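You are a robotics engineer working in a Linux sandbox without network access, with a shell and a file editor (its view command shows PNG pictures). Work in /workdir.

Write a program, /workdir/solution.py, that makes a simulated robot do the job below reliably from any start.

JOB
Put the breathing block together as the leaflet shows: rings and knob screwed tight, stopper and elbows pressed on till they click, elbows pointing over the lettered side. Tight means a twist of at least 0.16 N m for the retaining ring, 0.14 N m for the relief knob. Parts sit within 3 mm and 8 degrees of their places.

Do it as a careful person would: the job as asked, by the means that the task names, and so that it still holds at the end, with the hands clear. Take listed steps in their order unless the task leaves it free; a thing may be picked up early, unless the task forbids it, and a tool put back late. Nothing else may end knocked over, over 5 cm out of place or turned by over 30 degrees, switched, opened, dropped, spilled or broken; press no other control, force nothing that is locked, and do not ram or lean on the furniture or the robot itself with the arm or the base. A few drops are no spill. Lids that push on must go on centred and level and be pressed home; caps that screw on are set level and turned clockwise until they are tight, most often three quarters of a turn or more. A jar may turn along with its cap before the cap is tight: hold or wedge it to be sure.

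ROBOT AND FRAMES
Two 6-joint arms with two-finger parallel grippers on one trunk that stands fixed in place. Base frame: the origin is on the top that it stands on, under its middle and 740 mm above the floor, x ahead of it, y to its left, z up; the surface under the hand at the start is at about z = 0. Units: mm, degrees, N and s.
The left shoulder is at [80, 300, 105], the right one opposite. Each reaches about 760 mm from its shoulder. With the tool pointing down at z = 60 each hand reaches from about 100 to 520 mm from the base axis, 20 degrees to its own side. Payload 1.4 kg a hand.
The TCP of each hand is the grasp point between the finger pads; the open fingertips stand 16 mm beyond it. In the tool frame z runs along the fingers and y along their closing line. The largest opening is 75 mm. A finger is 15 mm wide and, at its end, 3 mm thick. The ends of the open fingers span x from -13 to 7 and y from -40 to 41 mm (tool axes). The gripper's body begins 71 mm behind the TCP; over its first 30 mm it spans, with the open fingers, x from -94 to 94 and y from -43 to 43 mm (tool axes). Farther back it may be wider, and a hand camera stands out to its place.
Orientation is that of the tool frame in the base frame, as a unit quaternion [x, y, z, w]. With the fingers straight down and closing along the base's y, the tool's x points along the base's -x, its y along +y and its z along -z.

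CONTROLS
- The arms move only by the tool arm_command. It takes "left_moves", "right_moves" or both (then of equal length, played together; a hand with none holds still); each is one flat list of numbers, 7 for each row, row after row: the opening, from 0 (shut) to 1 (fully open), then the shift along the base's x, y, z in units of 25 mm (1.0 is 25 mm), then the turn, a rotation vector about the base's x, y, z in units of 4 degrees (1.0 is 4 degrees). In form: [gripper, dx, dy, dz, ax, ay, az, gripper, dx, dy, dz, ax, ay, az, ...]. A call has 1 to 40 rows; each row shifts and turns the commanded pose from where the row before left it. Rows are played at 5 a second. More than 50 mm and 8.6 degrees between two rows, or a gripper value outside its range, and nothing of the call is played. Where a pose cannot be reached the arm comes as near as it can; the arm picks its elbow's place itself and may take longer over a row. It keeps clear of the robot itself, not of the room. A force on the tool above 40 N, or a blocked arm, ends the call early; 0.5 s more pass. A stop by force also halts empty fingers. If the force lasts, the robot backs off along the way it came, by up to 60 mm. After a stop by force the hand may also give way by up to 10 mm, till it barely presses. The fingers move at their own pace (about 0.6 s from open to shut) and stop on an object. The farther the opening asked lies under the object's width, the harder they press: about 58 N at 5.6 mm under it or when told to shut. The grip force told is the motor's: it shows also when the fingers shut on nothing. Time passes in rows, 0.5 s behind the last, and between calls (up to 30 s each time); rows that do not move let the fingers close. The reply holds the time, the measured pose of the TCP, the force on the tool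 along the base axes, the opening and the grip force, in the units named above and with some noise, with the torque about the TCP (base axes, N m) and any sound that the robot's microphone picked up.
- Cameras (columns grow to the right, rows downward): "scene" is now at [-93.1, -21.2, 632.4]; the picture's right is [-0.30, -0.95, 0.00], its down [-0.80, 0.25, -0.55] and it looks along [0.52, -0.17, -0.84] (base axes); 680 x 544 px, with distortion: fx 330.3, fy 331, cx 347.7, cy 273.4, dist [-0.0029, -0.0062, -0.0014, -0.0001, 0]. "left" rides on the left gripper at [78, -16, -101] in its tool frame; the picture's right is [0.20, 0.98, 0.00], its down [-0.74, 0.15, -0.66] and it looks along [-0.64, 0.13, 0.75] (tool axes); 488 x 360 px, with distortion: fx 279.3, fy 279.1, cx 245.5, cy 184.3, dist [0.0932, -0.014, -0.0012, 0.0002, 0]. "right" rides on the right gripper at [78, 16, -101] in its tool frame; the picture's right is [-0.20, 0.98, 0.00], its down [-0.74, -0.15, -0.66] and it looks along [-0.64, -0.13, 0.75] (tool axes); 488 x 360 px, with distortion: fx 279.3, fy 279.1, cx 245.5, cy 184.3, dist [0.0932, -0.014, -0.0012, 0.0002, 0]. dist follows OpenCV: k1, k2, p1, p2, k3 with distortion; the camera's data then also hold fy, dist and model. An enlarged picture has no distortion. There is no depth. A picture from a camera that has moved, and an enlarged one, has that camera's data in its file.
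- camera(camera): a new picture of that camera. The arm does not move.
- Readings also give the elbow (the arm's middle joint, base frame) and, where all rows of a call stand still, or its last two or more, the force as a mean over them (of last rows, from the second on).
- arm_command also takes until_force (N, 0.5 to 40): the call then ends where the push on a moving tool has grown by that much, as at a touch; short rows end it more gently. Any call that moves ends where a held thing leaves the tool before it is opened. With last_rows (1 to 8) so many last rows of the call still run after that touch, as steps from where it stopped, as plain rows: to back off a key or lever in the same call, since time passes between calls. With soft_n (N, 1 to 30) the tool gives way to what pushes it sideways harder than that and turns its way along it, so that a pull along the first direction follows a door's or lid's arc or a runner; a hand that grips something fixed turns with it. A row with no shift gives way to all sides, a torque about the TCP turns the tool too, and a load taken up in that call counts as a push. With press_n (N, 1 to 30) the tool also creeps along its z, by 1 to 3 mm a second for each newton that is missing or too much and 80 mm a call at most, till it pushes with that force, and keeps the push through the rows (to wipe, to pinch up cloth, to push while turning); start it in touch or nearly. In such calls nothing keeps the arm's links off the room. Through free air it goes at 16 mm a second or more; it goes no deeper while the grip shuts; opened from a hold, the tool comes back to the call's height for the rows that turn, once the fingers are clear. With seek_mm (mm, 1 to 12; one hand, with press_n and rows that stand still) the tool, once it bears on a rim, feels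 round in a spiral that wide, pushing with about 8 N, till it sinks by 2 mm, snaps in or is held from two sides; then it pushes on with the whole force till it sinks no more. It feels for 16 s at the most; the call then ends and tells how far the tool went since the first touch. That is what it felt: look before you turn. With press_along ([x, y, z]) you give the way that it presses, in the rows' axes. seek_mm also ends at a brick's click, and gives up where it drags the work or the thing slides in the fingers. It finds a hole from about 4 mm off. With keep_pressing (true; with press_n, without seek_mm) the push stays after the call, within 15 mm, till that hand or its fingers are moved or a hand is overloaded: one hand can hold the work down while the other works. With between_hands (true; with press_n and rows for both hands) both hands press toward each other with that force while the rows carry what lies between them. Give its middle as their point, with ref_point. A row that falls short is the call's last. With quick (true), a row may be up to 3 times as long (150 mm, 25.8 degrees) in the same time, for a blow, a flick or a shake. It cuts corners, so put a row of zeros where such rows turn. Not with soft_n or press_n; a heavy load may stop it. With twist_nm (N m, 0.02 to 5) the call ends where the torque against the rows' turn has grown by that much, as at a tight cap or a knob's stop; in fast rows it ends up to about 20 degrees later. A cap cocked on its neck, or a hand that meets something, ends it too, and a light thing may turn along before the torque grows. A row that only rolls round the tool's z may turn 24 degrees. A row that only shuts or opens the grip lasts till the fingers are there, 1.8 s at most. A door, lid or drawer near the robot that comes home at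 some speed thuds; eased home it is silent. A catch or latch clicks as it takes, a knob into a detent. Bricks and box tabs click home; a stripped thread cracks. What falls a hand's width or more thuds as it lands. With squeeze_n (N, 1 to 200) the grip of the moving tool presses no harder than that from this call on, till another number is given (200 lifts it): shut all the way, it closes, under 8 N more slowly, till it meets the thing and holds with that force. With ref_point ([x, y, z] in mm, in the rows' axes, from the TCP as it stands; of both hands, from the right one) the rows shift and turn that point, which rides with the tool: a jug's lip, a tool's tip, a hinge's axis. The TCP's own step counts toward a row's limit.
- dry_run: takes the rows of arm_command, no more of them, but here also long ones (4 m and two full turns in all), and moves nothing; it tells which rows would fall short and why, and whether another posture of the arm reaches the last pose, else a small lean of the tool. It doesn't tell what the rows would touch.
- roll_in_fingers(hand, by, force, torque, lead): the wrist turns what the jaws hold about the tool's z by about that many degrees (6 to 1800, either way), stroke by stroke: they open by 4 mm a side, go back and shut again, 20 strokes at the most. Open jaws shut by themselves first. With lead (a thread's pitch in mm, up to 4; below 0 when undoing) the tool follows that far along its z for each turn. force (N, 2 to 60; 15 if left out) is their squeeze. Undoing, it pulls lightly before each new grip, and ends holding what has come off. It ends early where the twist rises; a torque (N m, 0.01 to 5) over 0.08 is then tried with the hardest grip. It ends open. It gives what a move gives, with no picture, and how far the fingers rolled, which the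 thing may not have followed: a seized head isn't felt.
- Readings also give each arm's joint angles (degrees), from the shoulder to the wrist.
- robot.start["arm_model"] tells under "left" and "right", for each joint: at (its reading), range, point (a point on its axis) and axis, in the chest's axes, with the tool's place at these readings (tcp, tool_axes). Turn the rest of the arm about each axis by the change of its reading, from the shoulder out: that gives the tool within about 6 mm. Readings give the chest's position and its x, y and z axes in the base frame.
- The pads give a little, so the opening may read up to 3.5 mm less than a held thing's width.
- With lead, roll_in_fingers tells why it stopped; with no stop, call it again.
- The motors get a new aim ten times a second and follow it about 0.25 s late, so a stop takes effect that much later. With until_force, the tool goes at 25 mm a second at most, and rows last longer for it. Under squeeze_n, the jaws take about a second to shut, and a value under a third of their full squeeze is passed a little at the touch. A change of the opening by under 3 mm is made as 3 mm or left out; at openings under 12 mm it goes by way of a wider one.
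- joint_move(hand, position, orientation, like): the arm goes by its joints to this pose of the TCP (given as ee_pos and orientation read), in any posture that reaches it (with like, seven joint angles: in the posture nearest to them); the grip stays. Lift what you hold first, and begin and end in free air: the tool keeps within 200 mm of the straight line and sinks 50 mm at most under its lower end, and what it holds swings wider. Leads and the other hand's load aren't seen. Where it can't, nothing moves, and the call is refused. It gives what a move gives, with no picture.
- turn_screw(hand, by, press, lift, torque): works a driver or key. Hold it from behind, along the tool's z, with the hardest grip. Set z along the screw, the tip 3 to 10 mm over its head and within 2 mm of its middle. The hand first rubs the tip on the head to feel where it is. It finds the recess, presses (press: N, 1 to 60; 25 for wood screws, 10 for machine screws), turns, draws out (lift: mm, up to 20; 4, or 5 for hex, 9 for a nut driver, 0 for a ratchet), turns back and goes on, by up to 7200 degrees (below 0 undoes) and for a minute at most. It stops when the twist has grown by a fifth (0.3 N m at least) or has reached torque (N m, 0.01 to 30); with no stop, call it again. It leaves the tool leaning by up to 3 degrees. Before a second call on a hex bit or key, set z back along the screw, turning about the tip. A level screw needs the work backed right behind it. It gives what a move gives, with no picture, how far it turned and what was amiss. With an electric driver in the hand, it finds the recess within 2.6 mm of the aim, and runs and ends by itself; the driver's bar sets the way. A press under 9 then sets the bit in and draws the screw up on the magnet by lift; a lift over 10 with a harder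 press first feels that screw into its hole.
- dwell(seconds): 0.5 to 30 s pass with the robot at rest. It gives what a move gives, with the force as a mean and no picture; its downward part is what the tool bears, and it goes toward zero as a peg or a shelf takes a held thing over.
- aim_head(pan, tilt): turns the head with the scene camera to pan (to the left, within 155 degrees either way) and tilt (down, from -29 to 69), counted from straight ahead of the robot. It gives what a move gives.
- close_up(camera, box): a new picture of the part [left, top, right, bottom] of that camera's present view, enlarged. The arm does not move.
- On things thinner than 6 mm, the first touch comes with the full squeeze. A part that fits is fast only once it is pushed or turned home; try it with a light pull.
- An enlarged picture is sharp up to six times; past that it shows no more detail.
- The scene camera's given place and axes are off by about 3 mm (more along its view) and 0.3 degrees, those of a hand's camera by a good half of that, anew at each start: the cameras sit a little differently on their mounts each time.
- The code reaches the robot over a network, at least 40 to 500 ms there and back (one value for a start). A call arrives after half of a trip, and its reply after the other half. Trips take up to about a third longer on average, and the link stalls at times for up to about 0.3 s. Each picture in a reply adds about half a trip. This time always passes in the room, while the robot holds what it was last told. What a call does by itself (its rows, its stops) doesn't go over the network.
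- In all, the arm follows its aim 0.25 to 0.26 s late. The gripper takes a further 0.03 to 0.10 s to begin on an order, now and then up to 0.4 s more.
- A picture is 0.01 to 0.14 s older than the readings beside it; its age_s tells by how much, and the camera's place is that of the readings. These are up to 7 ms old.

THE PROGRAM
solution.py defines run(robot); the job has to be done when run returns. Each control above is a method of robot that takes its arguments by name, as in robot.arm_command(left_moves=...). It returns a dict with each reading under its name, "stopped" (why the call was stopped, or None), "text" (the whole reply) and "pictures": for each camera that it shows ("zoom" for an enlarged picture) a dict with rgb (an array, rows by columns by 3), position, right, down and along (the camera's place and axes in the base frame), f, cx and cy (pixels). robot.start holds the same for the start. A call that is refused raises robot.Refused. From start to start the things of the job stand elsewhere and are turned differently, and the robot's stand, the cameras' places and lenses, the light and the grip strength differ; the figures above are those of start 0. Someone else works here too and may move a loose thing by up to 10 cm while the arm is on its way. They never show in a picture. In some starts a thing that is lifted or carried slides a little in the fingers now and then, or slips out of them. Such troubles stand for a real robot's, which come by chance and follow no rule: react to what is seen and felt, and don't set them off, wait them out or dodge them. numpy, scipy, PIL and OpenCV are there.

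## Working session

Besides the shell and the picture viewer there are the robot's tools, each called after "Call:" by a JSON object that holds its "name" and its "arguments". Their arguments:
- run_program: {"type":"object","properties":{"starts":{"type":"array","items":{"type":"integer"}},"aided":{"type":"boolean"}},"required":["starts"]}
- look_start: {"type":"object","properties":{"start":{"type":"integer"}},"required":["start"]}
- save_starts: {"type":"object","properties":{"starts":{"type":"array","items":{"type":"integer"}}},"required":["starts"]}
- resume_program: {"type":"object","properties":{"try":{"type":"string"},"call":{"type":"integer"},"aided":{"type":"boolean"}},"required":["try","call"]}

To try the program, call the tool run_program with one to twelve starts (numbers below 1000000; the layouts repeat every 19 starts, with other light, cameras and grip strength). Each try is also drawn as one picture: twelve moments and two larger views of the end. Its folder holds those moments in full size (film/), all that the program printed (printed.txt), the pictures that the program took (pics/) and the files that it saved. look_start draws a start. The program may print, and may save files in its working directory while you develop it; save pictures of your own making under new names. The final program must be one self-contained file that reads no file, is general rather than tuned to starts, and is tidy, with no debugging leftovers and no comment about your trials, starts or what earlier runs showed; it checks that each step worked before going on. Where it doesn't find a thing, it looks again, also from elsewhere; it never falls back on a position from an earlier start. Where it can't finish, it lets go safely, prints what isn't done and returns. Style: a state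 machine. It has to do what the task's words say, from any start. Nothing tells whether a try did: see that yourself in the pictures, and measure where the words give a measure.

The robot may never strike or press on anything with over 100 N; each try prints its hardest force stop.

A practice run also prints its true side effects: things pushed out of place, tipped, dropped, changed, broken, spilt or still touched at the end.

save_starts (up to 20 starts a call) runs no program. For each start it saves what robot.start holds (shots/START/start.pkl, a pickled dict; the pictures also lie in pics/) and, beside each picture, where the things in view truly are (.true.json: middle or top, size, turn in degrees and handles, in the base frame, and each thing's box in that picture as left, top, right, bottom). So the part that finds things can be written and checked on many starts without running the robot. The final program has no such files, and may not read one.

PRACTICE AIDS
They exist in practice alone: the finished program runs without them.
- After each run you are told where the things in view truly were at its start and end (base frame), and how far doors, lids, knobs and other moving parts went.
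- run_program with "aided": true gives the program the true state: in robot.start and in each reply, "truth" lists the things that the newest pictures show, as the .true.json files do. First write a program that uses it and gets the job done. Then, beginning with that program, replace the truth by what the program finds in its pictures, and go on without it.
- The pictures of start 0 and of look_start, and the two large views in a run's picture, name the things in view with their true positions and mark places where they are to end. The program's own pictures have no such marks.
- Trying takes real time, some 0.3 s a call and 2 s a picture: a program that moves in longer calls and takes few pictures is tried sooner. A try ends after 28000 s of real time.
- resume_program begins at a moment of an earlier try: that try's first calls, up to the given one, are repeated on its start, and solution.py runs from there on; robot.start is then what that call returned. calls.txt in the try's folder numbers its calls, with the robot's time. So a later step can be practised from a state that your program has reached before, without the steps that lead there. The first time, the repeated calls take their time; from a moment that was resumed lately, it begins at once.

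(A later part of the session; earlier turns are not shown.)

Call:
{"name": "run_program", "arguments": {"starts": [175,176,177,178,179,180,181,182]}}

```text
start 175: the program ran to its end; ended at 1500 s after 772 calls; force stops 0; side effects: none; picture: runs/038_start175/film.png
truly, at the start (base frame, mm): breathing block middle [314.0, -6.0, 31.0], turned -6.0 degrees; valve seat middle [279.0, 212.0, 29.0], turned -92.0 degrees; valve disc middle [453.0, 282.0, 14.0], turned 74.0 degrees; valve dome middle [295.0, 398.0, 27.0], turned 120.0 degrees; flow sensor middle [330.0, 123.0, 8.0], turned -12.0 degrees; valve seat middle [269.0, -248.0, 29.0], turned -91.0 degrees; valve disc middle [286.0, -340.0, 14.0], turned -68.0 degrees; valve dome middle [350.0, -222.0, 27.0], turned -113.0 degrees; flow sensor middle [287.0, -385.0, 22.0], turned -92.0 degrees; relief poppet middle [406.0, 200.0, 24.0], turned -91.0 degrees; relief spring middle [443.0, 326.0, 23.0], turned -29.0 degrees; retaining ring middle [360.0, 271.0, 16.0], turned 103.0 degrees; hose elbow middle [435.0, 388.0, 27.0], turned 113.0 degrees; retaining ring middle [345.0, -335.0, 16.0], turned -91.0 degrees; hose elbow middle [332.0, -442.0, 27.0], turned -38.0 degrees; relief knob middle [436.0, -250.0, 24.0], turned -128.0 degrees
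truly, at the end (base frame, mm): breathing block middle [314.0, -6.0, 31.0], turned -6.0 degrees; valve seat middle [236.0, 33.0, 61.0], turned -89.0 degrees; valve disc middle [236.0, 33.0, 72.0], turned 45.0 degrees; valve dome middle [236.0, 32.0, 69.0], turned 74.0 degrees; flow sensor middle [228.0, -39.0, 54.0], turned -7.0 degrees; valve seat middle [317.0, 24.0, 61.0], turned -19.0 degrees; valve disc middle [318.0, 23.0, 72.0], turned -14.0 degrees; valve dome middle [317.0, 23.0, 69.0], turned -89.0 degrees; retaining ring middle [236.0, 32.0, 55.0], turned 138.0 degrees; hose elbow middle [309.0, -59.0, 59.0], turned -6.0 degrees; retaining ring middle [317.0, 24.0, 55.0], turned 53.0 degrees; hose elbow middle [227.0, -50.0, 59.0], turned -8.0 degrees; relief knob middle [399.0, 15.0, 66.0], turned 5.0 degrees; port stopper middle [391.0, -57.0, 52.0], turned -106.0 degrees
The valve seat is on the EXP valve port.
The valve seat is on the INSP valve port.
The valve disc is on the EXP valve port.
The valve disc is on the INSP valve port.
The valve dome is on the INSP valve port.
The valve dome is on the EXP valve port.
The retaining ring reads 0.61 N m after 1094 degrees.
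The retaining ring is on the INSP valve port.
The retaining ring reads 0.83 N m after 1115 degrees.
The retaining ring is on the EXP valve port.
The relief poppet is on the relief port.
The relief spring is on the relief port.
The relief knob reads 0.62 N m after 1085 degrees.
The relief knob is on the relief port.
The flow sensor is on the EXP port.
The flow sensor is put down for a new grip.
The flow sensor is on the INSP port.
The hose elbow is on the EXP port.
The hose elbow is on the INSP port.
The port stopper is on the oxygen port.
The breathing block is put together.

start 176: the program ran to its end; ended at 1445 s after 827 calls; force stops 0; side effects: none; picture: runs/038_start176/film.png
truly, at the start (base frame, mm): breathing block middle [305.0, 20.0, 31.0], turned -179.0 degrees; valve seat middle [354.0, 193.0, 29.0], turned -45.0 degrees; valve disc middle [325.0, 346.0, 14.0], turned -104.0 degrees; valve dome middle [462.0, 198.0, 27.0], turned -124.0 degrees; flow sensor middle [344.0, 467.0, 8.0], turned -11.0 degrees; valve seat middle [253.0, -287.0, 29.0], turned -101.0 degrees; valve disc middle [298.0, -354.0, 14.0], turned 108.0 degrees; valve dome middle [349.0, -214.0, 27.0], turned 178.0 degrees; flow sensor middle [256.0, -243.0, 22.0], turned 10.0 degrees; relief poppet middle [497.0, 374.0, 24.0], turned 7.0 degrees; relief spring middle [487.0, 334.0, 23.0], turned 72.0 degrees; retaining ring middle [387.0, 303.0, 16.0], turned -96.0 degrees; hose elbow middle [397.0, 380.0, 27.0], turned -96.0 degrees; retaining ring middle [322.0, -294.0, 16.0], turned -100.0 degrees; hose elbow middle [412.0, -398.0, 27.0], turned 102.0 degrees; relief knob middle [410.0, -232.0, 24.0], turned -100.0 degrees
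truly, at the end (base frame, mm): breathing block middle [305.0, 19.0, 31.0], turned -179.0 degrees; valve seat middle [305.0, -11.0, 61.0], turned -74.0 degrees; valve disc middle [387.0, -9.0, 72.0], turned -159.0 degrees; valve dome middle [387.0, -9.0, 69.0], turned -153.0 degrees; valve seat middle [387.0, -9.0, 61.0], turned -109.0 degrees; valve disc middle [305.0, -11.0, 72.0], turned 176.0 degrees; valve dome middle [305.0, -11.0, 69.0], turned -133.0 degrees; flow sensor middle [305.0, 61.0, 54.0], turned 100.0 degrees; retaining ring middle [387.0, -10.0, 55.0], turned -130.0 degrees; hose elbow middle [386.0, 73.0, 59.0], turned -179.0 degrees; retaining ring middle [305.0, -11.0, 55.0], turned -165.0 degrees; hose elbow middle [304.0, 72.0, 59.0], turned -179.0 degrees; relief knob middle [223.0, -12.0, 66.0], turned -38.0 degrees; port stopper middle [222.0, 60.0, 52.0], turned 128.0 degrees
The valve seat is on the EXP valve port.
The valve seat is on the INSP valve port.
The valve disc is on the EXP valve port.
The valve disc is on the INSP valve port.
The valve dome is on the EXP valve port.
The valve dome is on the INSP valve port.
The retaining ring reads 0.71 N m after 1292 degrees.
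The retaining ring is on the EXP valve port.
The retaining ring reads 0.69 N m after 1109 degrees.
The retaining ring is on the INSP valve port.
The relief poppet is on the relief port.
The relief spring is on the relief port.
The relief knob reads 0.51 N m after 1167 degrees.
The relief knob is on the relief port.
The flow sensor is on the EXP port.
The flow sensor is put down for a new grip.
The flow sensor is on the INSP port.
The hose elbow is on the INSP port.
The hose elbow is on the EXP port.
The port stopper is on the oxygen port.
The breathing block is put together.

start 177: the program ran to its end; ended at 1992 s after 1036 calls; force stops 0; side effects: none; picture: runs/038_start177/film.png
truly, at the start (base frame, mm): breathing block middle [292.0, -134.0, 31.0], turned 24.0 degrees; valve seat middle [275.0, 109.0, 29.0], turned -108.0 degrees; valve disc middle [298.0, 154.0, 14.0], turned 164.0 degrees; valve dome middle [360.0, 54.0, 27.0], turned -3.0 degrees; flow sensor middle [309.0, 220.0, 22.0], turned -23.0 degrees; valve seat middle [199.0, -329.0, 29.0], turned -108.0 degrees; valve dome middle [305.0, -539.0, 27.0], turned -110.0 degrees; relief poppet middle [433.0, 129.0, 24.0], turned 115.0 degrees; relief spring middle [450.0, 212.0, 23.0], turned 9.0 degrees; retaining ring middle [367.0, 155.0, 16.0], turned 152.0 degrees; hose elbow middle [349.0, 280.0, 27.0], turned 58.0 degrees; hose elbow middle [199.0, -536.0, 27.0], turned -10.0 degrees; relief knob middle [278.0, -367.0, 24.0], turned 143.0 degrees; port stopper middle [379.0, -360.0, 19.0], turned 159.0 degrees; block valve tray middle [372.0, 161.0, 7.0], turned -108.0 degrees; breathing block leaflet middle [561.0, -171.0, 133.0], turned -101.0 degrees
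truly, at the end (base frame, mm): breathing block middle [292.0, -134.0, 31.0], turned 24.0 degrees; valve seat middle [280.0, -106.0, 61.0], turned -104.0 degrees; valve disc middle [280.0, -105.0, 72.0], turned 109.0 degrees; valve dome middle [280.0, -106.0, 69.0], turned -6.0 degrees; valve seat middle [204.0, -140.0, 61.0], turned -113.0 degrees; valve disc middle [204.0, -139.0, 72.0], turned 58.0 degrees; valve dome middle [205.0, -139.0, 69.0], turned -6.0 degrees; retaining ring middle [280.0, -106.0, 55.0], turned -133.0 degrees; hose elbow middle [313.0, -182.0, 59.0], turned 24.0 degrees; retaining ring middle [205.0, -139.0, 55.0], turned 56.0 degrees; hose elbow middle [238.0, -215.0, 59.0], turned 24.0 degrees; relief knob middle [355.0, -73.0, 66.0], turned -134.0 degrees; port stopper middle [384.0, -139.0, 52.0], turned -157.0 degrees
The valve seat is on the EXP valve port.
The valve seat is on the INSP valve port.
The valve disc is on the INSP valve port.
The valve disc is on the EXP valve port.
The valve dome is on the INSP valve port.
The valve dome is on the EXP valve port.
The retaining ring reads 0.59 N m after 1091 degrees.
The retaining ring is on the INSP valve port.
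Lifting to try again: the retaining ring stands 18 mm high.
Lifting to try again: the retaining ring stands 17 mm high.
The retaining ring reads 0.77 N m after 1539 degrees.
The retaining ring is on the EXP valve port.
The relief poppet is on the relief port.
Lifting to try again: the relief spring is not in line with its port.
Lifting to try again: the relief spring is not in line with its port.
The relief spring is on the relief port.
The relief knob reads 0.57 N m after 1169 degrees.
The relief knob is on the relief port.
The flow sensor is on the INSP port.
The flow sensor is on the EXP port.
The hose elbow is on the INSP port.
The hose elbow is on the EXP port.
The port stopper is on the oxygen port.
The breathing block is put together.

start 178: the program ran to its end; ended at 1245 s after 766 calls; force stops 0; side effects: none; picture: runs/038_start178/film.png
truly, at the start (base frame, mm): breathing block middle [320.0, -245.0, 31.0], turned 173.0 degrees; valve seat middle [256.0, 0.0, 29.0], turned 59.0 degrees; valve disc middle [430.0, 91.0, 14.0], turned -11.0 degrees; valve dome middle [404.0, -68.0, 27.0], turned 161.0 degrees; flow sensor middle [278.0, 134.0, 22.0], turned -98.0 degrees; valve seat middle [254.0, -452.0, 29.0], turned -57.0 degrees; valve disc middle [251.0, -534.0, 14.0], turned 113.0 degrees; valve dome middle [316.0, -483.0, 27.0], turned -176.0 degrees; flow sensor middle [370.0, -576.0, 22.0], turned 127.0 degrees; relief poppet middle [414.0, -8.0, 24.0], turned 173.0 degrees; relief spring middle [353.0, -59.0, 23.0], turned 138.0 degrees; retaining ring middle [344.0, 47.0, 16.0], turned -98.0 degrees; hose elbow middle [356.0, 124.0, 27.0], turned -98.0 degrees; retaining ring middle [308.0, -558.0, 16.0],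 turned -95.0 degrees; hose elbow middle [322.0, -663.0, 27.0], turned 74.0 degrees; relief knob middle [396.0, -501.0, 24.0], turned -6.0 degrees
truly, at the end (base frame, mm): breathing block middle [320.0, -245.0, 31.0], turned 173.0 degrees; valve seat middle [316.0, -275.0, 61.0], turned 42.0 degrees; valve disc middle [398.0, -285.0, 72.0], turned -66.0 degrees; valve dome middle [397.0, -285.0, 68.0], turned 144.0 degrees; valve seat middle [398.0, -285.0, 61.0], turned -25.0 degrees; valve disc middle [317.0, -275.0, 72.0], turned 134.0 degrees; valve dome middle [317.0, -275.0, 69.0], turned -122.0 degrees; retaining ring middle [398.0, -285.0, 55.0], turned -125.0 degrees; hose elbow middle [327.0, -193.0, 59.0], turned 173.0 degrees; retaining ring middle [316.0, -275.0, 55.0], turned -2.0 degrees; hose elbow middle [408.0, -203.0, 59.0], turned 172.0 degrees; relief knob middle [235.0, -264.0, 66.0], turned 18.0 degrees; port stopper middle [244.0, -193.0, 52.0], turned -91.0 degrees
The valve seat is on the EXP valve port.
The valve seat is on the INSP valve port.
The valve disc is on the EXP valve port.
The valve disc is on the INSP valve port.
The valve dome is on the EXP valve port.
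The valve dome is on the INSP valve port.
The retaining ring reads 0.82 N m after 1115 degrees.
The retaining ring is on the EXP valve port.
The retaining ring reads 0.58 N m after 1136 degrees.
The retaining ring is on the INSP valve port.
The relief poppet is on the relief port.
The relief spring is on the relief port.
The relief knob reads 0.55 N m after 1164 degrees.
The relief knob is on the relief port.
The flow sensor is on the EXP port.
The flow sensor is on the INSP port.
The hose elbow is on the INSP port.
The hose elbow is on the EXP port.
The port stopper is on the oxygen port.
The breathing block is put together.

start 179: the program ran to its end; ended at 1350 s after 754 calls; force stops 0; side effects: none; picture: runs/038_start179/film.png
truly, at the start (base frame, mm): breathing block middle [308.0, -13.0, 31.0], turned -55.0 degrees; valve seat middle [288.0, 234.0, 29.0], turned -94.0 degrees; valve disc middle [294.0, 314.0, 14.0], turned -94.0 degrees; valve dome middle [364.0, 229.0, 27.0], turned -94.0 degrees; flow sensor middle [459.0, 363.0, 22.0], turned 163.0 degrees; valve seat middle [268.0, -224.0, 29.0], turned -92.0 degrees; valve disc middle [261.0, -378.0, 14.0], turned 169.0 degrees; valve dome middle [344.0, -226.0, 27.0], turned -92.0 degrees; flow sensor middle [527.0, -283.0, 14.0], turned 94.0 degrees; relief poppet middle [423.0, 195.0, 24.0], turned 95.0 degrees; relief spring middle [469.0, 191.0, 23.0], turned 107.0 degrees; retaining ring middle [372.0, 313.0, 16.0], turned -94.0 degrees; hose elbow middle [328.0, 399.0, 27.0], turned 180.0 degrees; retaining ring middle [354.0, -299.0, 16.0], turned -1.0 degrees; hose elbow middle [363.0, -423.0, 27.0], turned -13.0 degrees; relief knob middle [421.0, -237.0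, 24.0], turned -92.0 degrees
truly, at the end (base frame, mm): breathing block middle [308.0, -13.0, 31.0], turned -56.0 degrees; valve seat middle [286.0, 71.0, 61.0], turned -130.0 degrees; valve disc middle [286.0, 72.0, 72.0], turned -139.0 degrees; valve dome middle [287.0, 72.0, 69.0], turned -119.0 degrees; valve seat middle [332.0, 4.0, 61.0], turned -67.0 degrees; valve disc middle [332.0, 4.0, 72.0], turned -127.0 degrees; valve dome middle [332.0, 4.0, 69.0], turned -57.0 degrees; retaining ring middle [286.0, 72.0, 55.0], turned -30.0 degrees; hose elbow middle [218.0, 25.0, 59.0], turned -56.0 degrees; retaining ring middle [333.0, 4.0, 55.0], turned 100.0 degrees; hose elbow middle [264.0, -43.0, 59.0], turned -56.0 degrees; relief knob middle [379.0, -64.0, 66.0], turned -66.0 degrees; port stopper middle [320.0, -104.0, 52.0], turned -103.0 degrees
The valve seat is on the INSP valve port.
The valve seat is on the EXP valve port.
The valve disc is on the INSP valve port.
The valve disc is on the EXP valve port.
The valve dome is on the INSP valve port.
The valve dome is on the EXP valve port.
The retaining ring reads 0.71 N m after 1088 degrees.
The retaining ring is on the INSP valve port.
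The retaining ring reads 0.97 N m after 1091 degrees.
The retaining ring is on the EXP valve port.
The relief poppet is on the relief port.
The relief spring is on the relief port.
The relief knob reads 0.59 N m after 1166 degrees.
The relief knob is on the relief port.
The flow sensor is on the INSP port.
The flow sensor is on the EXP port.
The hose elbow is on the EXP port.
The hose elbow is on the INSP port.
The port stopper is on the oxygen port.
The breathing block is put together.

start 180: the program ran to its end; ended at 1386 s after 804 calls; force stops 0; side effects: none; picture: runs/038_start180/film.png
truly, at the start (base frame, mm): breathing block middle [306.0, -48.0, 31.0], turned -168.0 degrees; valve seat middle [234.0, 135.0, 29.0], turned -88.0 degrees; valve disc middle [231.0, 215.0, 14.0], turned -88.0 degrees; valve dome middle [310.0, 137.0, 27.0], turned -88.0 degrees; flow sensor middle [228.0, 297.0, 22.0], turned -88.0 degrees; valve seat middle [248.0, -261.0, 29.0], turned -86.0 degrees; valve disc middle [270.0, -365.0, 14.0], turned 164.0 degrees; flow sensor middle [430.0, -400.0, 22.0], turned 42.0 degrees; relief poppet middle [413.0, 178.0, 24.0], turned 108.0 degrees; relief spring middle [402.0, 235.0, 23.0], turned -99.0 degrees; retaining ring middle [309.0, 222.0, 16.0], turned -88.0 degrees; hose elbow middle [386.0, 300.0, 27.0], turned -35.0 degrees; retaining ring middle [332.0, -340.0, 16.0], turned -86.0 degrees; hose elbow middle [370.0, -439.0, 27.0], turned -29.0 degrees; relief knob middle [402.0, -258.0, 24.0], turned -86.0 degrees; port stopper middle [242.0, -183.0, 11.0], turned 74.0 degrees
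truly, at the end (base frame, mm): breathing block middle [306.0, -48.0, 31.0], turned -168.0 degrees; valve seat middle [312.0, -77.0, 61.0], turned -116.0 degrees; valve disc middle [312.0, -77.0, 72.0], turned -169.0 degrees; valve dome middle [312.0, -77.0, 69.0], turned -106.0 degrees; flow sensor middle [298.0, -7.0, 54.0], turned 153.0 degrees; valve seat middle [392.0, -60.0, 61.0], turned -25.0 degrees; valve disc middle [391.0, -60.0, 72.0], turned -166.0 degrees; valve dome middle [392.0, -61.0, 69.0], turned -133.0 degrees; retaining ring middle [312.0, -77.0, 55.0], turned -77.0 degrees; hose elbow middle [375.0, 20.0, 59.0], turned -168.0 degrees; retaining ring middle [392.0, -61.0, 55.0], turned -153.0 degrees; hose elbow middle [295.0, 4.0, 59.0], turned -168.0 degrees; relief knob middle [232.0, -94.0, 66.0], turned -17.0 degrees; port stopper middle [217.0, -23.0, 52.0], turned 145.0 degrees
The valve seat is on the INSP valve port.
The valve seat is on the EXP valve port.
The valve disc is on the INSP valve port.
The valve disc is on the EXP valve port.
The valve dome is on the INSP valve port.
The valve dome is on the EXP valve port.
The retaining ring reads 0.91 N m after 1274 degrees.
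The retaining ring is on the INSP valve port.
Lifting to try again: the retaining ring stands 14 mm high.
The retaining ring reads 0.60 N m after 1088 degrees.
The retaining ring is on the EXP valve port.
The relief poppet is on the relief port.
The relief spring is on the relief port.
The relief knob reads 0.59 N m after 1166 degrees.
The relief knob is on the relief port.
The flow sensor is on the EXP port.
The flow sensor is on the INSP port.
The hose elbow is on the INSP port.
The hose elbow is on the EXP port.
The port stopper is on the oxygen port.
The breathing block is put together.

start 181: the program ran to its end; ended at 1563 s after 891 calls; force stops 0; side effects: none; picture: runs/038_start181/film.png
truly, at the start (base frame, mm): breathing block middle [316.0, -133.0, 31.0], turned -91.0 degrees; valve seat middle [451.0, 177.0, 29.0], turned -64.0 degrees; valve disc middle [302.0, 203.0, 14.0], turned -112.0 degrees; valve dome middle [332.0, 77.0, 27.0], turned -31.0 degrees; flow sensor middle [322.0, 255.0, 22.0], turned -22.0 degrees; valve seat middle [377.0, -461.0, 29.0], turned 109.0 degrees; valve disc middle [222.0, -448.0, 14.0], turned 59.0 degrees; valve dome middle [379.0, -536.0, 27.0], turned 156.0 degrees; flow sensor middle [427.0, -456.0, 14.0], turned 86.0 degrees; relief poppet middle [414.0, 107.0, 24.0], turned 82.0 degrees; relief spring middle [404.0, 263.0, 23.0], turned -88.0 degrees; retaining ring middle [377.0, 179.0, 16.0], turned -112.0 degrees; hose elbow middle [483.0, 258.0, 27.0], turned 145.0 degrees; retaining ring middle [299.0, -445.0, 16.0], turned -97.0 degrees; hose elbow middle [275.0, -534.0, 27.0], turned 56.0 degrees; relief knob middle [384.0, -377.0, 24.0], turned -97.0 degrees
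truly, at the end (base frame, mm): breathing block middle [316.0, -133.0, 31.0], turned -91.0 degrees; valve seat middle [348.0, -52.0, 61.0], turned -107.0 degrees; valve disc middle [348.0, -52.0, 72.0], turned -143.0 degrees; valve dome middle [348.0, -52.0, 69.0], turned -41.0 degrees; valve seat middle [346.0, -134.0, 61.0], turned 149.0 degrees; valve disc middle [346.0, -134.0, 72.0], turned 129.0 degrees; valve dome middle [346.0, -134.0, 69.0], turned -134.0 degrees; retaining ring middle [348.0, -52.0, 55.0], turned -95.0 degrees; hose elbow middle [265.0, -50.0, 59.0], turned -91.0 degrees; retaining ring middle [346.0, -134.0, 55.0], turned 37.0 degrees; hose elbow middle [264.0, -132.0, 59.0], turned -90.0 degrees; relief knob middle [345.0, -216.0, 66.0], turned -58.0 degrees; port stopper middle [273.0, -214.0, 52.0], turned -135.0 degrees
The valve seat is on the EXP valve port.
The valve seat is on the INSP valve port.
The valve disc is on the EXP valve port.
The valve disc is on the INSP valve port.
The valve dome is on the EXP valve port.
The valve dome is on the INSP valve port.
The retaining ring reads 0.72 N m after 1118 degrees.
The retaining ring is on the EXP valve port.
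The retaining ring reads 0.55 N m after 1100 degrees.
The retaining ring is on the INSP valve port.
The relief poppet is on the relief port.
Lifting to try again: the relief spring stands 29 mm high.
Lifting to try again: the relief spring stands 28 mm high.
The relief spring is on the relief port.
The relief knob reads 0.58 N m after 1175 degrees.
The relief knob is on the relief port.
The flow sensor is on the INSP port.
The flow sensor is on the EXP port.
The hose elbow is put down for a new grip.
The hose elbow is on the EXP port.
The hose elbow is put down for a new grip.
The hose elbow is on the INSP port.
The port stopper is put down for a new grip.
The port stopper is put down for a new grip.
The port stopper is on the oxygen port.
The breathing block is put together.

start 182: the program ran to its end; ended at 1358 s after 773 calls; force stops 0; side effects: none; picture: runs/038_start182/film.png
truly, at the start (base frame, mm): breathing block middle [351.0, -42.0, 31.0], turned -109.0 degrees; valve seat middle [478.0, 203.0, 29.0], turned 81.0 degrees; valve disc middle [337.0, 306.0, 14.0], turned -44.0 degrees; valve dome middle [499.0, 351.0, 27.0], turned 10.0 degrees; flow sensor middle [311.0, 247.0, 22.0], turned 27.0 degrees; valve seat middle [265.0, -261.0, 29.0], turned -98.0 degrees; valve disc middle [260.0, -321.0, 14.0], turned -78.0 degrees; valve dome middle [330.0, -277.0, 27.0], turned 91.0 degrees; relief poppet middle [359.0, 184.0, 24.0], turned 170.0 degrees; relief spring middle [412.0, 217.0, 23.0], turned -142.0 degrees; retaining ring middle [397.0, 285.0, 16.0], turned -100.0 degrees; hose elbow middle [422.0, 376.0, 27.0], turned -33.0 degrees; retaining ring middle [330.0, -356.0, 16.0], turned -98.0 degrees; hose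 elbow middle [413.0, -437.0, 27.0], turned 174.0 degrees; relief knob middle [416.0, -290.0, 24.0], turned -98.0 degrees; block valve tray middle [394.0, 281.0, 7.0], turned -100.0 degrees
truly, at the end (base frame, mm): breathing block middle [351.0, -42.0, 31.0], turned -109.0 degrees; valve seat middle [406.0, 26.0, 61.0], turned 62.0 degrees; valve disc middle [405.0, 26.0, 72.0], turned -62.0 degrees; valve dome middle [406.0, 27.0, 69.0], turned -29.0 degrees; valve seat middle [379.0, -52.0, 61.0], turned -28.0 degrees; valve disc middle [379.0, -52.0, 72.0], turned 3.0 degrees; valve dome middle [379.0, -52.0, 69.0], turned 132.0 degrees; flow sensor middle [311.0, -28.0, 54.0], turned 141.0 degrees; retaining ring middle [406.0, 26.0, 55.0], turned -82.0 degrees; hose elbow middle [328.0, 53.0, 59.0], turned -109.0 degrees; retaining ring middle [379.0, -51.0, 55.0], turned 21.0 degrees; hose elbow middle [301.0, -25.0, 59.0], turned -108.0 degrees; relief knob middle [352.0, -129.0, 66.0], turned -35.0 degrees; port stopper middle [284.0, -106.0, 52.0], turned -178.0 degrees
APPROACH: the valve seat is not where it was
The valve seat is on the INSP valve port.
The valve seat is on the EXP valve port.
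The valve disc is on the EXP valve port.
The valve disc is on the INSP valve port.
The valve dome is on the EXP valve port.
The valve dome is on the INSP valve port.
The retaining ring reads 0.72 N m after 1130 degrees.
The retaining ring is on the EXP valve port.
The retaining ring reads 0.79 N m after 1092 degrees.
The retaining ring is on the INSP valve port.
The relief poppet is on the relief port.
The relief spring is on the relief port.
The relief knob reads 0.55 N m after 1166 degrees.
The relief knob is on the relief port.
The flow sensor is on the INSP port.
The flow sensor is on the EXP port.
The hose elbow is on the INSP port.
The hose elbow is on the EXP port.
The port stopper is on the oxygen port.
The breathing block is put together.
```

Call:
{"name": "run_program", "arguments": {"starts": [183,184,185]}}

```text
start 183: the program ran to its end; ended at 1230 s after 754 calls; force stops 0; side effects: none; picture: runs/039_start183/film.png
truly, at the start (base frame, mm): breathing block middle [284.0, -42.0, 31.0], turned 131.0 degrees; valve seat middle [306.0, 154.0, 29.0], turned -103.0 degrees; valve disc middle [390.0, 110.0, 14.0], turned -26.0 degrees; valve dome middle [506.0, 296.0, 27.0], turned 123.0 degrees; flow sensor middle [465.0, 205.0, 22.0], turned 63.0 degrees; valve seat middle [329.0, -402.0, 29.0], turned -121.0 degrees; valve disc middle [198.0, -339.0, 14.0], turned -71.0 degrees; valve dome middle [229.0, -267.0, 27.0], turned 180.0 degrees; flow sensor middle [305.0, -227.0, 22.0], turned -9.0 degrees; relief poppet middle [468.0, 87.0, 24.0], turned 16.0 degrees; relief spring middle [508.0, 229.0, 23.0], turned -158.0 degrees; retaining ring middle [401.0, 220.0, 16.0], turned -103.0 degrees; hose elbow middle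 [401.0, 302.0, 27.0], turned -25.0 degrees; retaining ring middle [267.0, -338.0, 16.0], turned -94.0 degrees; relief knob middle [348.0, -267.0, 24.0], turned -94.0 degrees; port stopper middle [344.0, -349.0, 19.0], turned -94.0 degrees
truly, at the end (base frame, mm): breathing block middle [284.0, -42.0, 31.0], turned 131.0 degrees; valve seat middle [261.0, -61.0, 61.0], turned -100.0 degrees; valve disc middle [261.0, -61.0, 72.0], turned 13.0 degrees; valve dome middle [262.0, -62.0, 69.0], turned 55.0 degrees; valve seat middle [315.0, -124.0, 61.0], turned -71.0 degrees; valve disc middle [315.0, -123.0, 72.0], turned -81.0 degrees; valve dome middle [315.0, -123.0, 69.0], turned 151.0 degrees; retaining ring middle [261.0, -62.0, 55.0], turned -32.0 degrees; hose elbow middle [323.0, -7.0, 59.0], turned 131.0 degrees; retaining ring middle [316.0, -123.0, 55.0], turned 57.0 degrees; hose elbow middle [378.0, -68.0, 59.0], turned 132.0 degrees; relief knob middle [207.0, 0.0, 66.0], turned -2.0 degrees; port stopper middle [261.0, 47.0, 52.0], turned -43.0 degrees
The valve seat is on the INSP valve port.
The valve seat is on the EXP valve port.
The valve disc is on the INSP valve port.
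The valve disc is on the EXP valve port.
The valve dome is on the INSP valve port.
The valve dome is on the EXP valve port.
The retaining ring reads 0.56 N m after 1082 degrees.
The retaining ring is on the INSP valve port.
The retaining ring reads 0.69 N m after 1091 degrees.
The retaining ring is on the EXP valve port.
The relief poppet is on the relief port.
The relief spring is on the relief port.
The relief knob reads 0.51 N m after 1166 degrees.
The relief knob is on the relief port.
The flow sensor is on the EXP port.
The flow sensor is on the INSP port.
The hose elbow is on the INSP port.
The hose elbow is on the EXP port.
The port stopper is on the oxygen port.
The breathing block is put together.

start 184: the program ran to its end; ended at 1593 s after 860 calls; force stops 0; side effects: none; picture: runs/039_start184/film.png
truly, at the start (base frame, mm): breathing block middle [302.0, 4.0, 31.0], turned 132.0 degrees; valve seat middle [325.0, 194.0, 29.0], turned -71.0 degrees; valve disc middle [524.0, 344.0, 14.0], turned -141.0 degrees; valve dome middle [406.0, 165.0, 27.0], turned -85.0 degrees; flow sensor middle [368.0, 373.0, 22.0], turned -108.0 degrees; valve seat middle [212.0, -314.0, 29.0], turned 172.0 degrees; valve disc middle [251.0, -200.0, 14.0], turned -169.0 degrees; valve dome middle [308.0, -206.0, 27.0], turned -103.0 degrees; flow sensor middle [433.0, -325.0, 8.0], turned -102.0 degrees; relief poppet middle [579.0, 250.0, 8.0], turned -118.0 degrees; relief spring middle [474.0, 288.0, 23.0], turned -77.0 degrees; retaining ring middle [430.0, 355.0, 16.0], turned 78.0 degrees; hose elbow middle [346.0, 284.0, 27.0], turned 57.0 degrees; retaining ring middle [291.0, -300.0, 16.0], turned -16.0 degrees; hose elbow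 middle [319.0, -389.0, 27.0], turned -94.0 degrees; relief knob middle [395.0, -217.0, 24.0], turned -143.0 degrees
truly, at the end (base frame, mm): breathing block middle [302.0, 4.0, 31.0], turned 132.0 degrees; valve seat middle [279.0, -16.0, 61.0], turned -99.0 degrees; valve disc middle [279.0, -16.0, 72.0], turned -177.0 degrees; valve dome middle [280.0, -16.0, 69.0], turned -113.0 degrees; valve seat middle [335.0, -78.0, 61.0], turned -86.0 degrees; valve disc middle [334.0, -78.0, 72.0], turned 153.0 degrees; valve dome middle [335.0, -77.0, 69.0], turned -92.0 degrees; flow sensor middle [389.0, -28.0, 54.0], turned -75.0 degrees; retaining ring middle [280.0, -16.0, 55.0], turned 79.0 degrees; hose elbow middle [341.0, 40.0, 59.0], turned 133.0 degrees; retaining ring middle [335.0, -77.0, 55.0], turned 118.0 degrees; hose elbow middle [396.0, -21.0, 59.0], turned 132.0 degrees; relief knob middle [225.0, 45.0, 66.0], turned -50.0 degrees; port stopper middle [278.0, 93.0, 52.0], turned 151.0 degrees
The valve seat is on the EXP valve port.
The valve seat is on the INSP valve port.
The valve disc is on the INSP valve port.
The valve disc is on the EXP valve port.
The valve dome is on the INSP valve port.
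The valve dome is on the EXP valve port.
The retaining ring reads 0.88 N m after 1085 degrees.
The retaining ring is on the INSP valve port.
The retaining ring reads 0.66 N m after 1091 degrees.
The retaining ring is on the EXP valve port.
The relief poppet is put down for a new grip.
The relief poppet is put down for a new grip.
The relief poppet is on the relief port.
The relief spring is on the relief port.
The relief knob reads 0.58 N m after 1166 degrees.
The relief knob is on the relief port.
The flow sensor is on the EXP port.
The flow sensor is put down for a new grip.
The flow sensor is on the INSP port.
The hose elbow is on the EXP port.
The hose elbow is put down for a new grip.
The hose elbow is on the INSP port.
The port stopper is on the oxygen port.
The breathing block is put together.

start 185: the program ran to its end; ended at 1969 s after 824 calls; force stops 0; side effects: none; picture: runs/039_start185/film.png
truly, at the start (base frame, mm): breathing block middle [318.0, -202.0, 31.0], turned 130.0 degrees; valve seat middle [238.0, 28.0, 29.0], turned -7.0 degrees; valve disc middle [235.0, 83.0, 14.0], turned -90.0 degrees; valve dome middle [311.0, -21.0, 27.0], turned 149.0 degrees; flow sensor middle [462.0, 154.0, 8.0], turned -90.0 degrees; valve seat middle [239.0, -428.0, 29.0], turned -92.0 degrees; valve disc middle [236.0, -508.0, 14.0], turned -92.0 degrees; valve dome middle [315.0, -431.0, 27.0], turned -92.0 degrees; flow sensor middle [232.0, -606.0, 22.0], turned -97.0 degrees; relief poppet middle [417.0, 1.0, 24.0], turned 11.0 degrees; relief spring middle [381.0, 176.0, 23.0], turned 95.0 degrees; retaining ring middle [313.0, 87.0, 16.0], turned -90.0 degrees; hose elbow middle [248.0, 140.0, 27.0], turned 172.0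 degrees; retaining ring middle [318.0, -506.0, 16.0], turned -4.0 degrees; hose elbow middle [288.0, -600.0, 27.0], turned -124.0 degrees; relief knob middle [392.0, -442.0, 24.0], turned -92.0 degrees
truly, at the end (base frame, mm): breathing block middle [318.0, -202.0, 31.0], turned 130.0 degrees; valve seat middle [295.0, -222.0, 61.0], turned -14.0 degrees; valve disc middle [296.0, -222.0, 72.0], turned -58.0 degrees; valve dome middle [296.0, -222.0, 69.0], turned 101.0 degrees; valve seat middle [348.0, -284.0, 61.0], turned -61.0 degrees; valve disc middle [348.0, -284.0, 72.0], turned -21.0 degrees; valve dome middle [349.0, -284.0, 69.0], turned -64.0 degrees; flow sensor middle [350.0, -175.0, 54.0], turned 7.0 degrees; relief poppet middle [242.0, -159.0, 56.0], turned 14.0 degrees; retaining ring middle [295.0, -222.0, 55.0], turned -79.0 degrees; hose elbow middle [358.0, -168.0, 59.0], turned 131.0 degrees; retaining ring middle [348.0, -284.0, 55.0], turned 136.0 degrees; hose elbow middle [411.0, -230.0, 59.0], turned 131.0 degrees; relief knob middle [242.0, -159.0, 66.0], turned -18.0 degrees; port stopper middle [297.0, -112.0, 52.0], turned 134.0 degrees
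The valve seat is on the INSP valve port.
The valve seat is on the EXP valve port.
The valve disc is on the INSP valve port.
The valve disc is on the EXP valve port.
The valve dome is on the INSP valve port.
The valve dome is on the EXP valve port.
The retaining ring reads 0.69 N m after 1091 degrees.
The retaining ring is on the INSP valve port.
The retaining ring reads 0.88 N m after 1118 degrees.
The retaining ring is on the EXP valve port.
The relief poppet is on the relief port.
The relief spring is on the relief port.
The relief knob reads 0.56 N m after 1166 degrees.
The relief knob is on the relief port.
The flow sensor is on the EXP port.
The flow sensor is put down for a new grip.
The flow sensor is on the INSP port.
The hose elbow is on the EXP port.
APPROACH: the hose elbow is not where it was
APPROACH: the hose elbow is not where it was
The hose elbow is put down for a new grip.
The hose elbow is on the INSP port.
The port stopper is on the oxygen port.
The breathing block is put together.
```

```bash
cd /workdir && for d in runs/037* runs/038* runs/039*; do if cmp -s solution.py $d/solution.py; then echo "same $d"; else echo "DIFF $d"; fi; done; wc -l solution.py; python3 -m py_compile solution.py && echo compiled; grep -nE "open\(|imwrite|np\.save|pickle|truth|imread" solution.py | head; ls runs/039_start183 runs/039_start183/film; ls runs | tail -40
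```

```text
same runs/037_start167
same runs/037_start168
same runs/037_start169
same runs/037_start170
same runs/037_start171
same runs/037_start172
same runs/037_start173
same runs/037_start174
same runs/038_start175
same runs/038_start176
same runs/038_start177
same runs/038_start178
same runs/038_start179
same runs/038_start180
same runs/038_start181
same runs/038_start182
same runs/039_start183
same runs/039_start184
same runs/039_start185
2088 solution.py
compiled
runs/039_start183:
calls.txt
film
film.png
pics
printed.txt
solution.py

runs/039_start183/film:
00_0s.png
01_59s.png
02_121s.png
03_185s.png
04_266s.png
05_381s.png
06_521s.png
07_651s.png
08_767s.png
09_905s.png
10_1070s.png
11_1230s.png
034_start136
034_start137
034_start138
034_start139
034_start140
035_start134
035_start141
035_start142
035_start143
035_start144
035_start145
035_start146
035_start147
036_start148
036_start149
036_start150
036_start151
036_start152
036_start153
036_start154
036_start155
037_start167
037_start168
037_start169
037_start170
037_start171
037_start172
037_start173
037_start174
038_start175
038_start176
038_start177
038_start178
038_start179
038_start180
038_start181
038_start182
039_start183
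039_start184
039_start185
```

View /workdir/runs/039_start183/film.png

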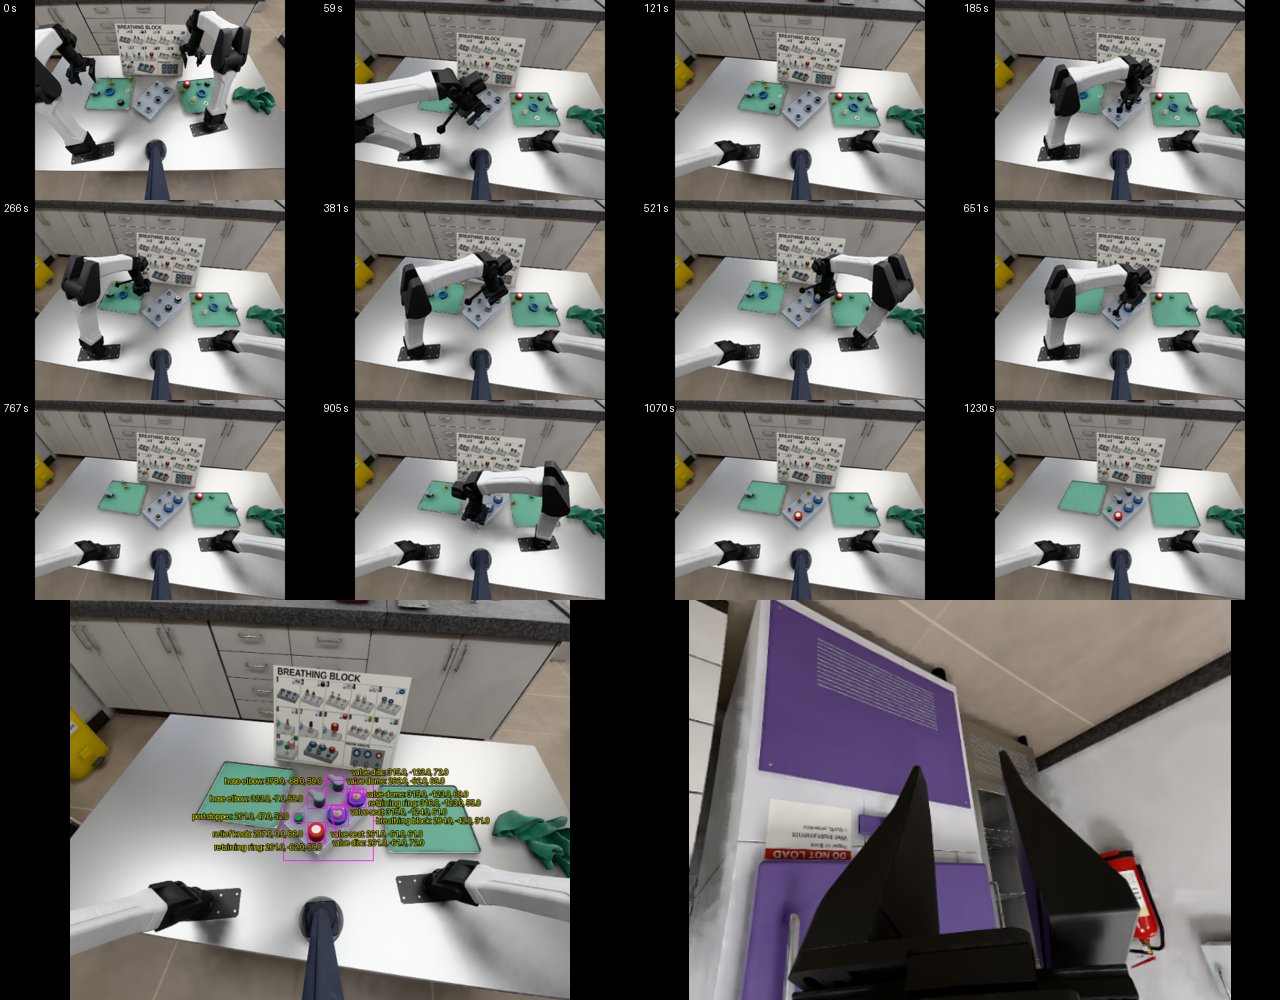

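```bash
cd /workdir && for d in runs/037* runs/038* runs/039*; do echo "== $d: $(tail -n 1 $d/printed.txt)"; done; echo; cat runs/039_start185/printed.txt
```

```text
== runs/037_start167: The breathing block is put together.
== runs/037_start168: The breathing block is put together.
== runs/037_start169: The breathing block is put together.
== runs/037_start170: The breathing block is put together.
== runs/037_start171: The breathing block is put together.
== runs/037_start172: The breathing block is put together.
== runs/037_start173: The breathing block is put together.
== runs/037_start174: The breathing block is put together.
== runs/038_start175: The breathing block is put together.
== runs/038_start176: The breathing block is put together.
== runs/038_start177: The breathing block is put together.
== runs/038_start178: The breathing block is put together.
== runs/038_start179: The breathing block is put together.
== runs/038_start180: The breathing block is put together.
== runs/038_start181: The breathing block is put together.
== runs/038_start182: The breathing block is put together.
== runs/039_start183: The breathing block is put together.
== runs/039_start184: The breathing block is put together.
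== runs/039_start185: The breathing block is put together.

The valve seat is on the INSP valve port.
The valve seat is on the EXP valve port.
The valve disc is on the INSP valve port.
The valve disc is on the EXP valve port.
The valve dome is on the INSP valve port.
The valve dome is on the EXP valve port.
The retaining ring reads 0.69 N m after 1091 degrees.
The retaining ring is on the INSP valve port.
The retaining ring reads 0.88 N m after 1118 degrees.
The retaining ring is on the EXP valve port.
The relief poppet is on the relief port.
The relief spring is on the relief port.
The relief knob reads 0.56 N m after 1166 degrees.
The relief knob is on the relief port.
The flow sensor is on the EXP port.
The flow sensor is put down for a new grip.
The flow sensor is on the INSP port.
The hose elbow is on the EXP port.
APPROACH: the hose elbow is not where it was
APPROACH: the hose elbow is not where it was
The hose elbow is put down for a new grip.
The hose elbow is on the INSP port.
The port stopper is on the oxygen port.
The breathing block is put together.
```

```bash
cd /workdir && grep -vE "is on the|reads [0-9]|is put together" runs/037*/printed.txt runs/038*/printed.txt runs/039*/printed.txt | sed 's#runs/[0-9]*_##; s#/printed.txt##'; echo; grep -hoE "reads [0-9.]+" runs/037*/printed.txt runs/038*/printed.txt runs/039*/printed.txt | awk '{print $2}' | sort -n | sed -n '1p;$p'; grep -n -B12 -A4 "put down for a new grip" solution.py
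```

```text
start167:APPROACH: the valve dome is not where it was
start168:CARRY: stopped in row 5 (right hand): the held thing left the tool; the commanded pose is now the measured one
start168:The hose elbow is put down for a new grip.
start168:The port stopper is put down for a new grip.
start169:The hose elbow is put down for a new grip.
start170:CARRY: stopped in row 9 (left hand): the held thing left the tool; the commanded pose is now the measured one
start170:The flow sensor is put down for a new grip.
start170:LIFT: the hose elbow has turned in the fingers
start170:The hose elbow is put down for a new grip.
start171:APPROACH: the valve dome is not where it was
start171:Lifting to try again: the valve dome stands 15 mm high.
start172:APPROACH: the valve seat is not where it was
start172:LIFT: stopped in row 6 (right hand): the held thing left the tool; the commanded pose is now the measured one
start172:LIFT: stopped in row 6 (left hand): the held thing left the tool; the commanded pose is now the measured one
start172:The flow sensor is put down for a new grip.
start172:The flow sensor is put down for a new grip.
start172:LIFT: stopped in row 7 (left hand): the held thing left the tool; the commanded pose is now the measured one
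start172:The hose elbow is put down for a new grip.
start172:The hose elbow is put down for a new grip.
start172:The hose elbow is put down for a new grip.
start172:APPROACH: the port stopper is not where it was
start172:The port stopper is put down for a new grip.
start172:The port stopper is put down for a new grip.
start173:CARRY: the hose elbow can't be mounted in this grip
start173:The hose elbow is put down for a new grip.
start173:The hose elbow is put down for a new grip.
start173:The hose elbow is put down for a new grip.
start174:CARRY: stopped in row 7 (right hand): the held thing left the tool; the commanded pose is now the measured one
start174:The retaining ring is put down for a new grip.
start174:The hose elbow is put down for a new grip.
start174:The port stopper is put down for a new grip.
start175:The flow sensor is put down for a new grip.
start176:The flow sensor is put down for a new grip.
start177:Lifting to try again: the retaining ring stands 18 mm high.
start177:Lifting to try again: the retaining ring stands 17 mm high.
start177:Lifting to try again: the relief spring is not in line with its port.
start177:Lifting to try again: the relief spring is not in line with its port.
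start180:Lifting to try again: the retaining ring stands 14 mm high.
start181:Lifting to try again: the relief spring stands 29 mm high.
start181:Lifting to try again: the relief spring stands 28 mm high.
start181:The hose elbow is put down for a new grip.
start181:The hose elbow is put down for a new grip.
start181:The port stopper is put down for a new grip.
start181:The port stopper is put down for a new grip.
start182:APPROACH: the valve seat is not where it was
start184:The relief poppet is put down for a new grip.
start184:The relief poppet is put down for a new grip.
start184:The flow sensor is put down for a new grip.
start184:The hose elbow is put down for a new grip.
start185:The flow sensor is put down for a new grip.
start185:APPROACH: the hose elbow is not where it was
start185:APPROACH: the hose elbow is not where it was
start185:The hose elbow is put down for a new grip.

0.51
1.01
1788-        self.bring(along(Z, 15) @ tool)
1789-        self.hover = tool[2, 3] + self.rise() + HOVER
1790-        with suppress(Setback):
1791-            self.see_held()
1792-        tool = along(Z, floor - kind.lowest(tool @ self.held)) @ tool
1793-        arm.move(along(Z, 7) @ tool)
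1794-        unloaded = arm.force[2]
1795-        for rise in np.arange(5, -8, -1.5):
1796-            arm.move(along(Z, rise) @ tool, free=False)
1797-            if arm.force[2] > max(unloaded + 2.5, 3.5):
1798-                break
1799-        self.let_go()
1800:        print(f"The {kind.name} is put down for a new grip.")
1801-        return State.SURVEY
1802-
1803-    # ------------------------------------------------------------------ mounting it
1804-
```

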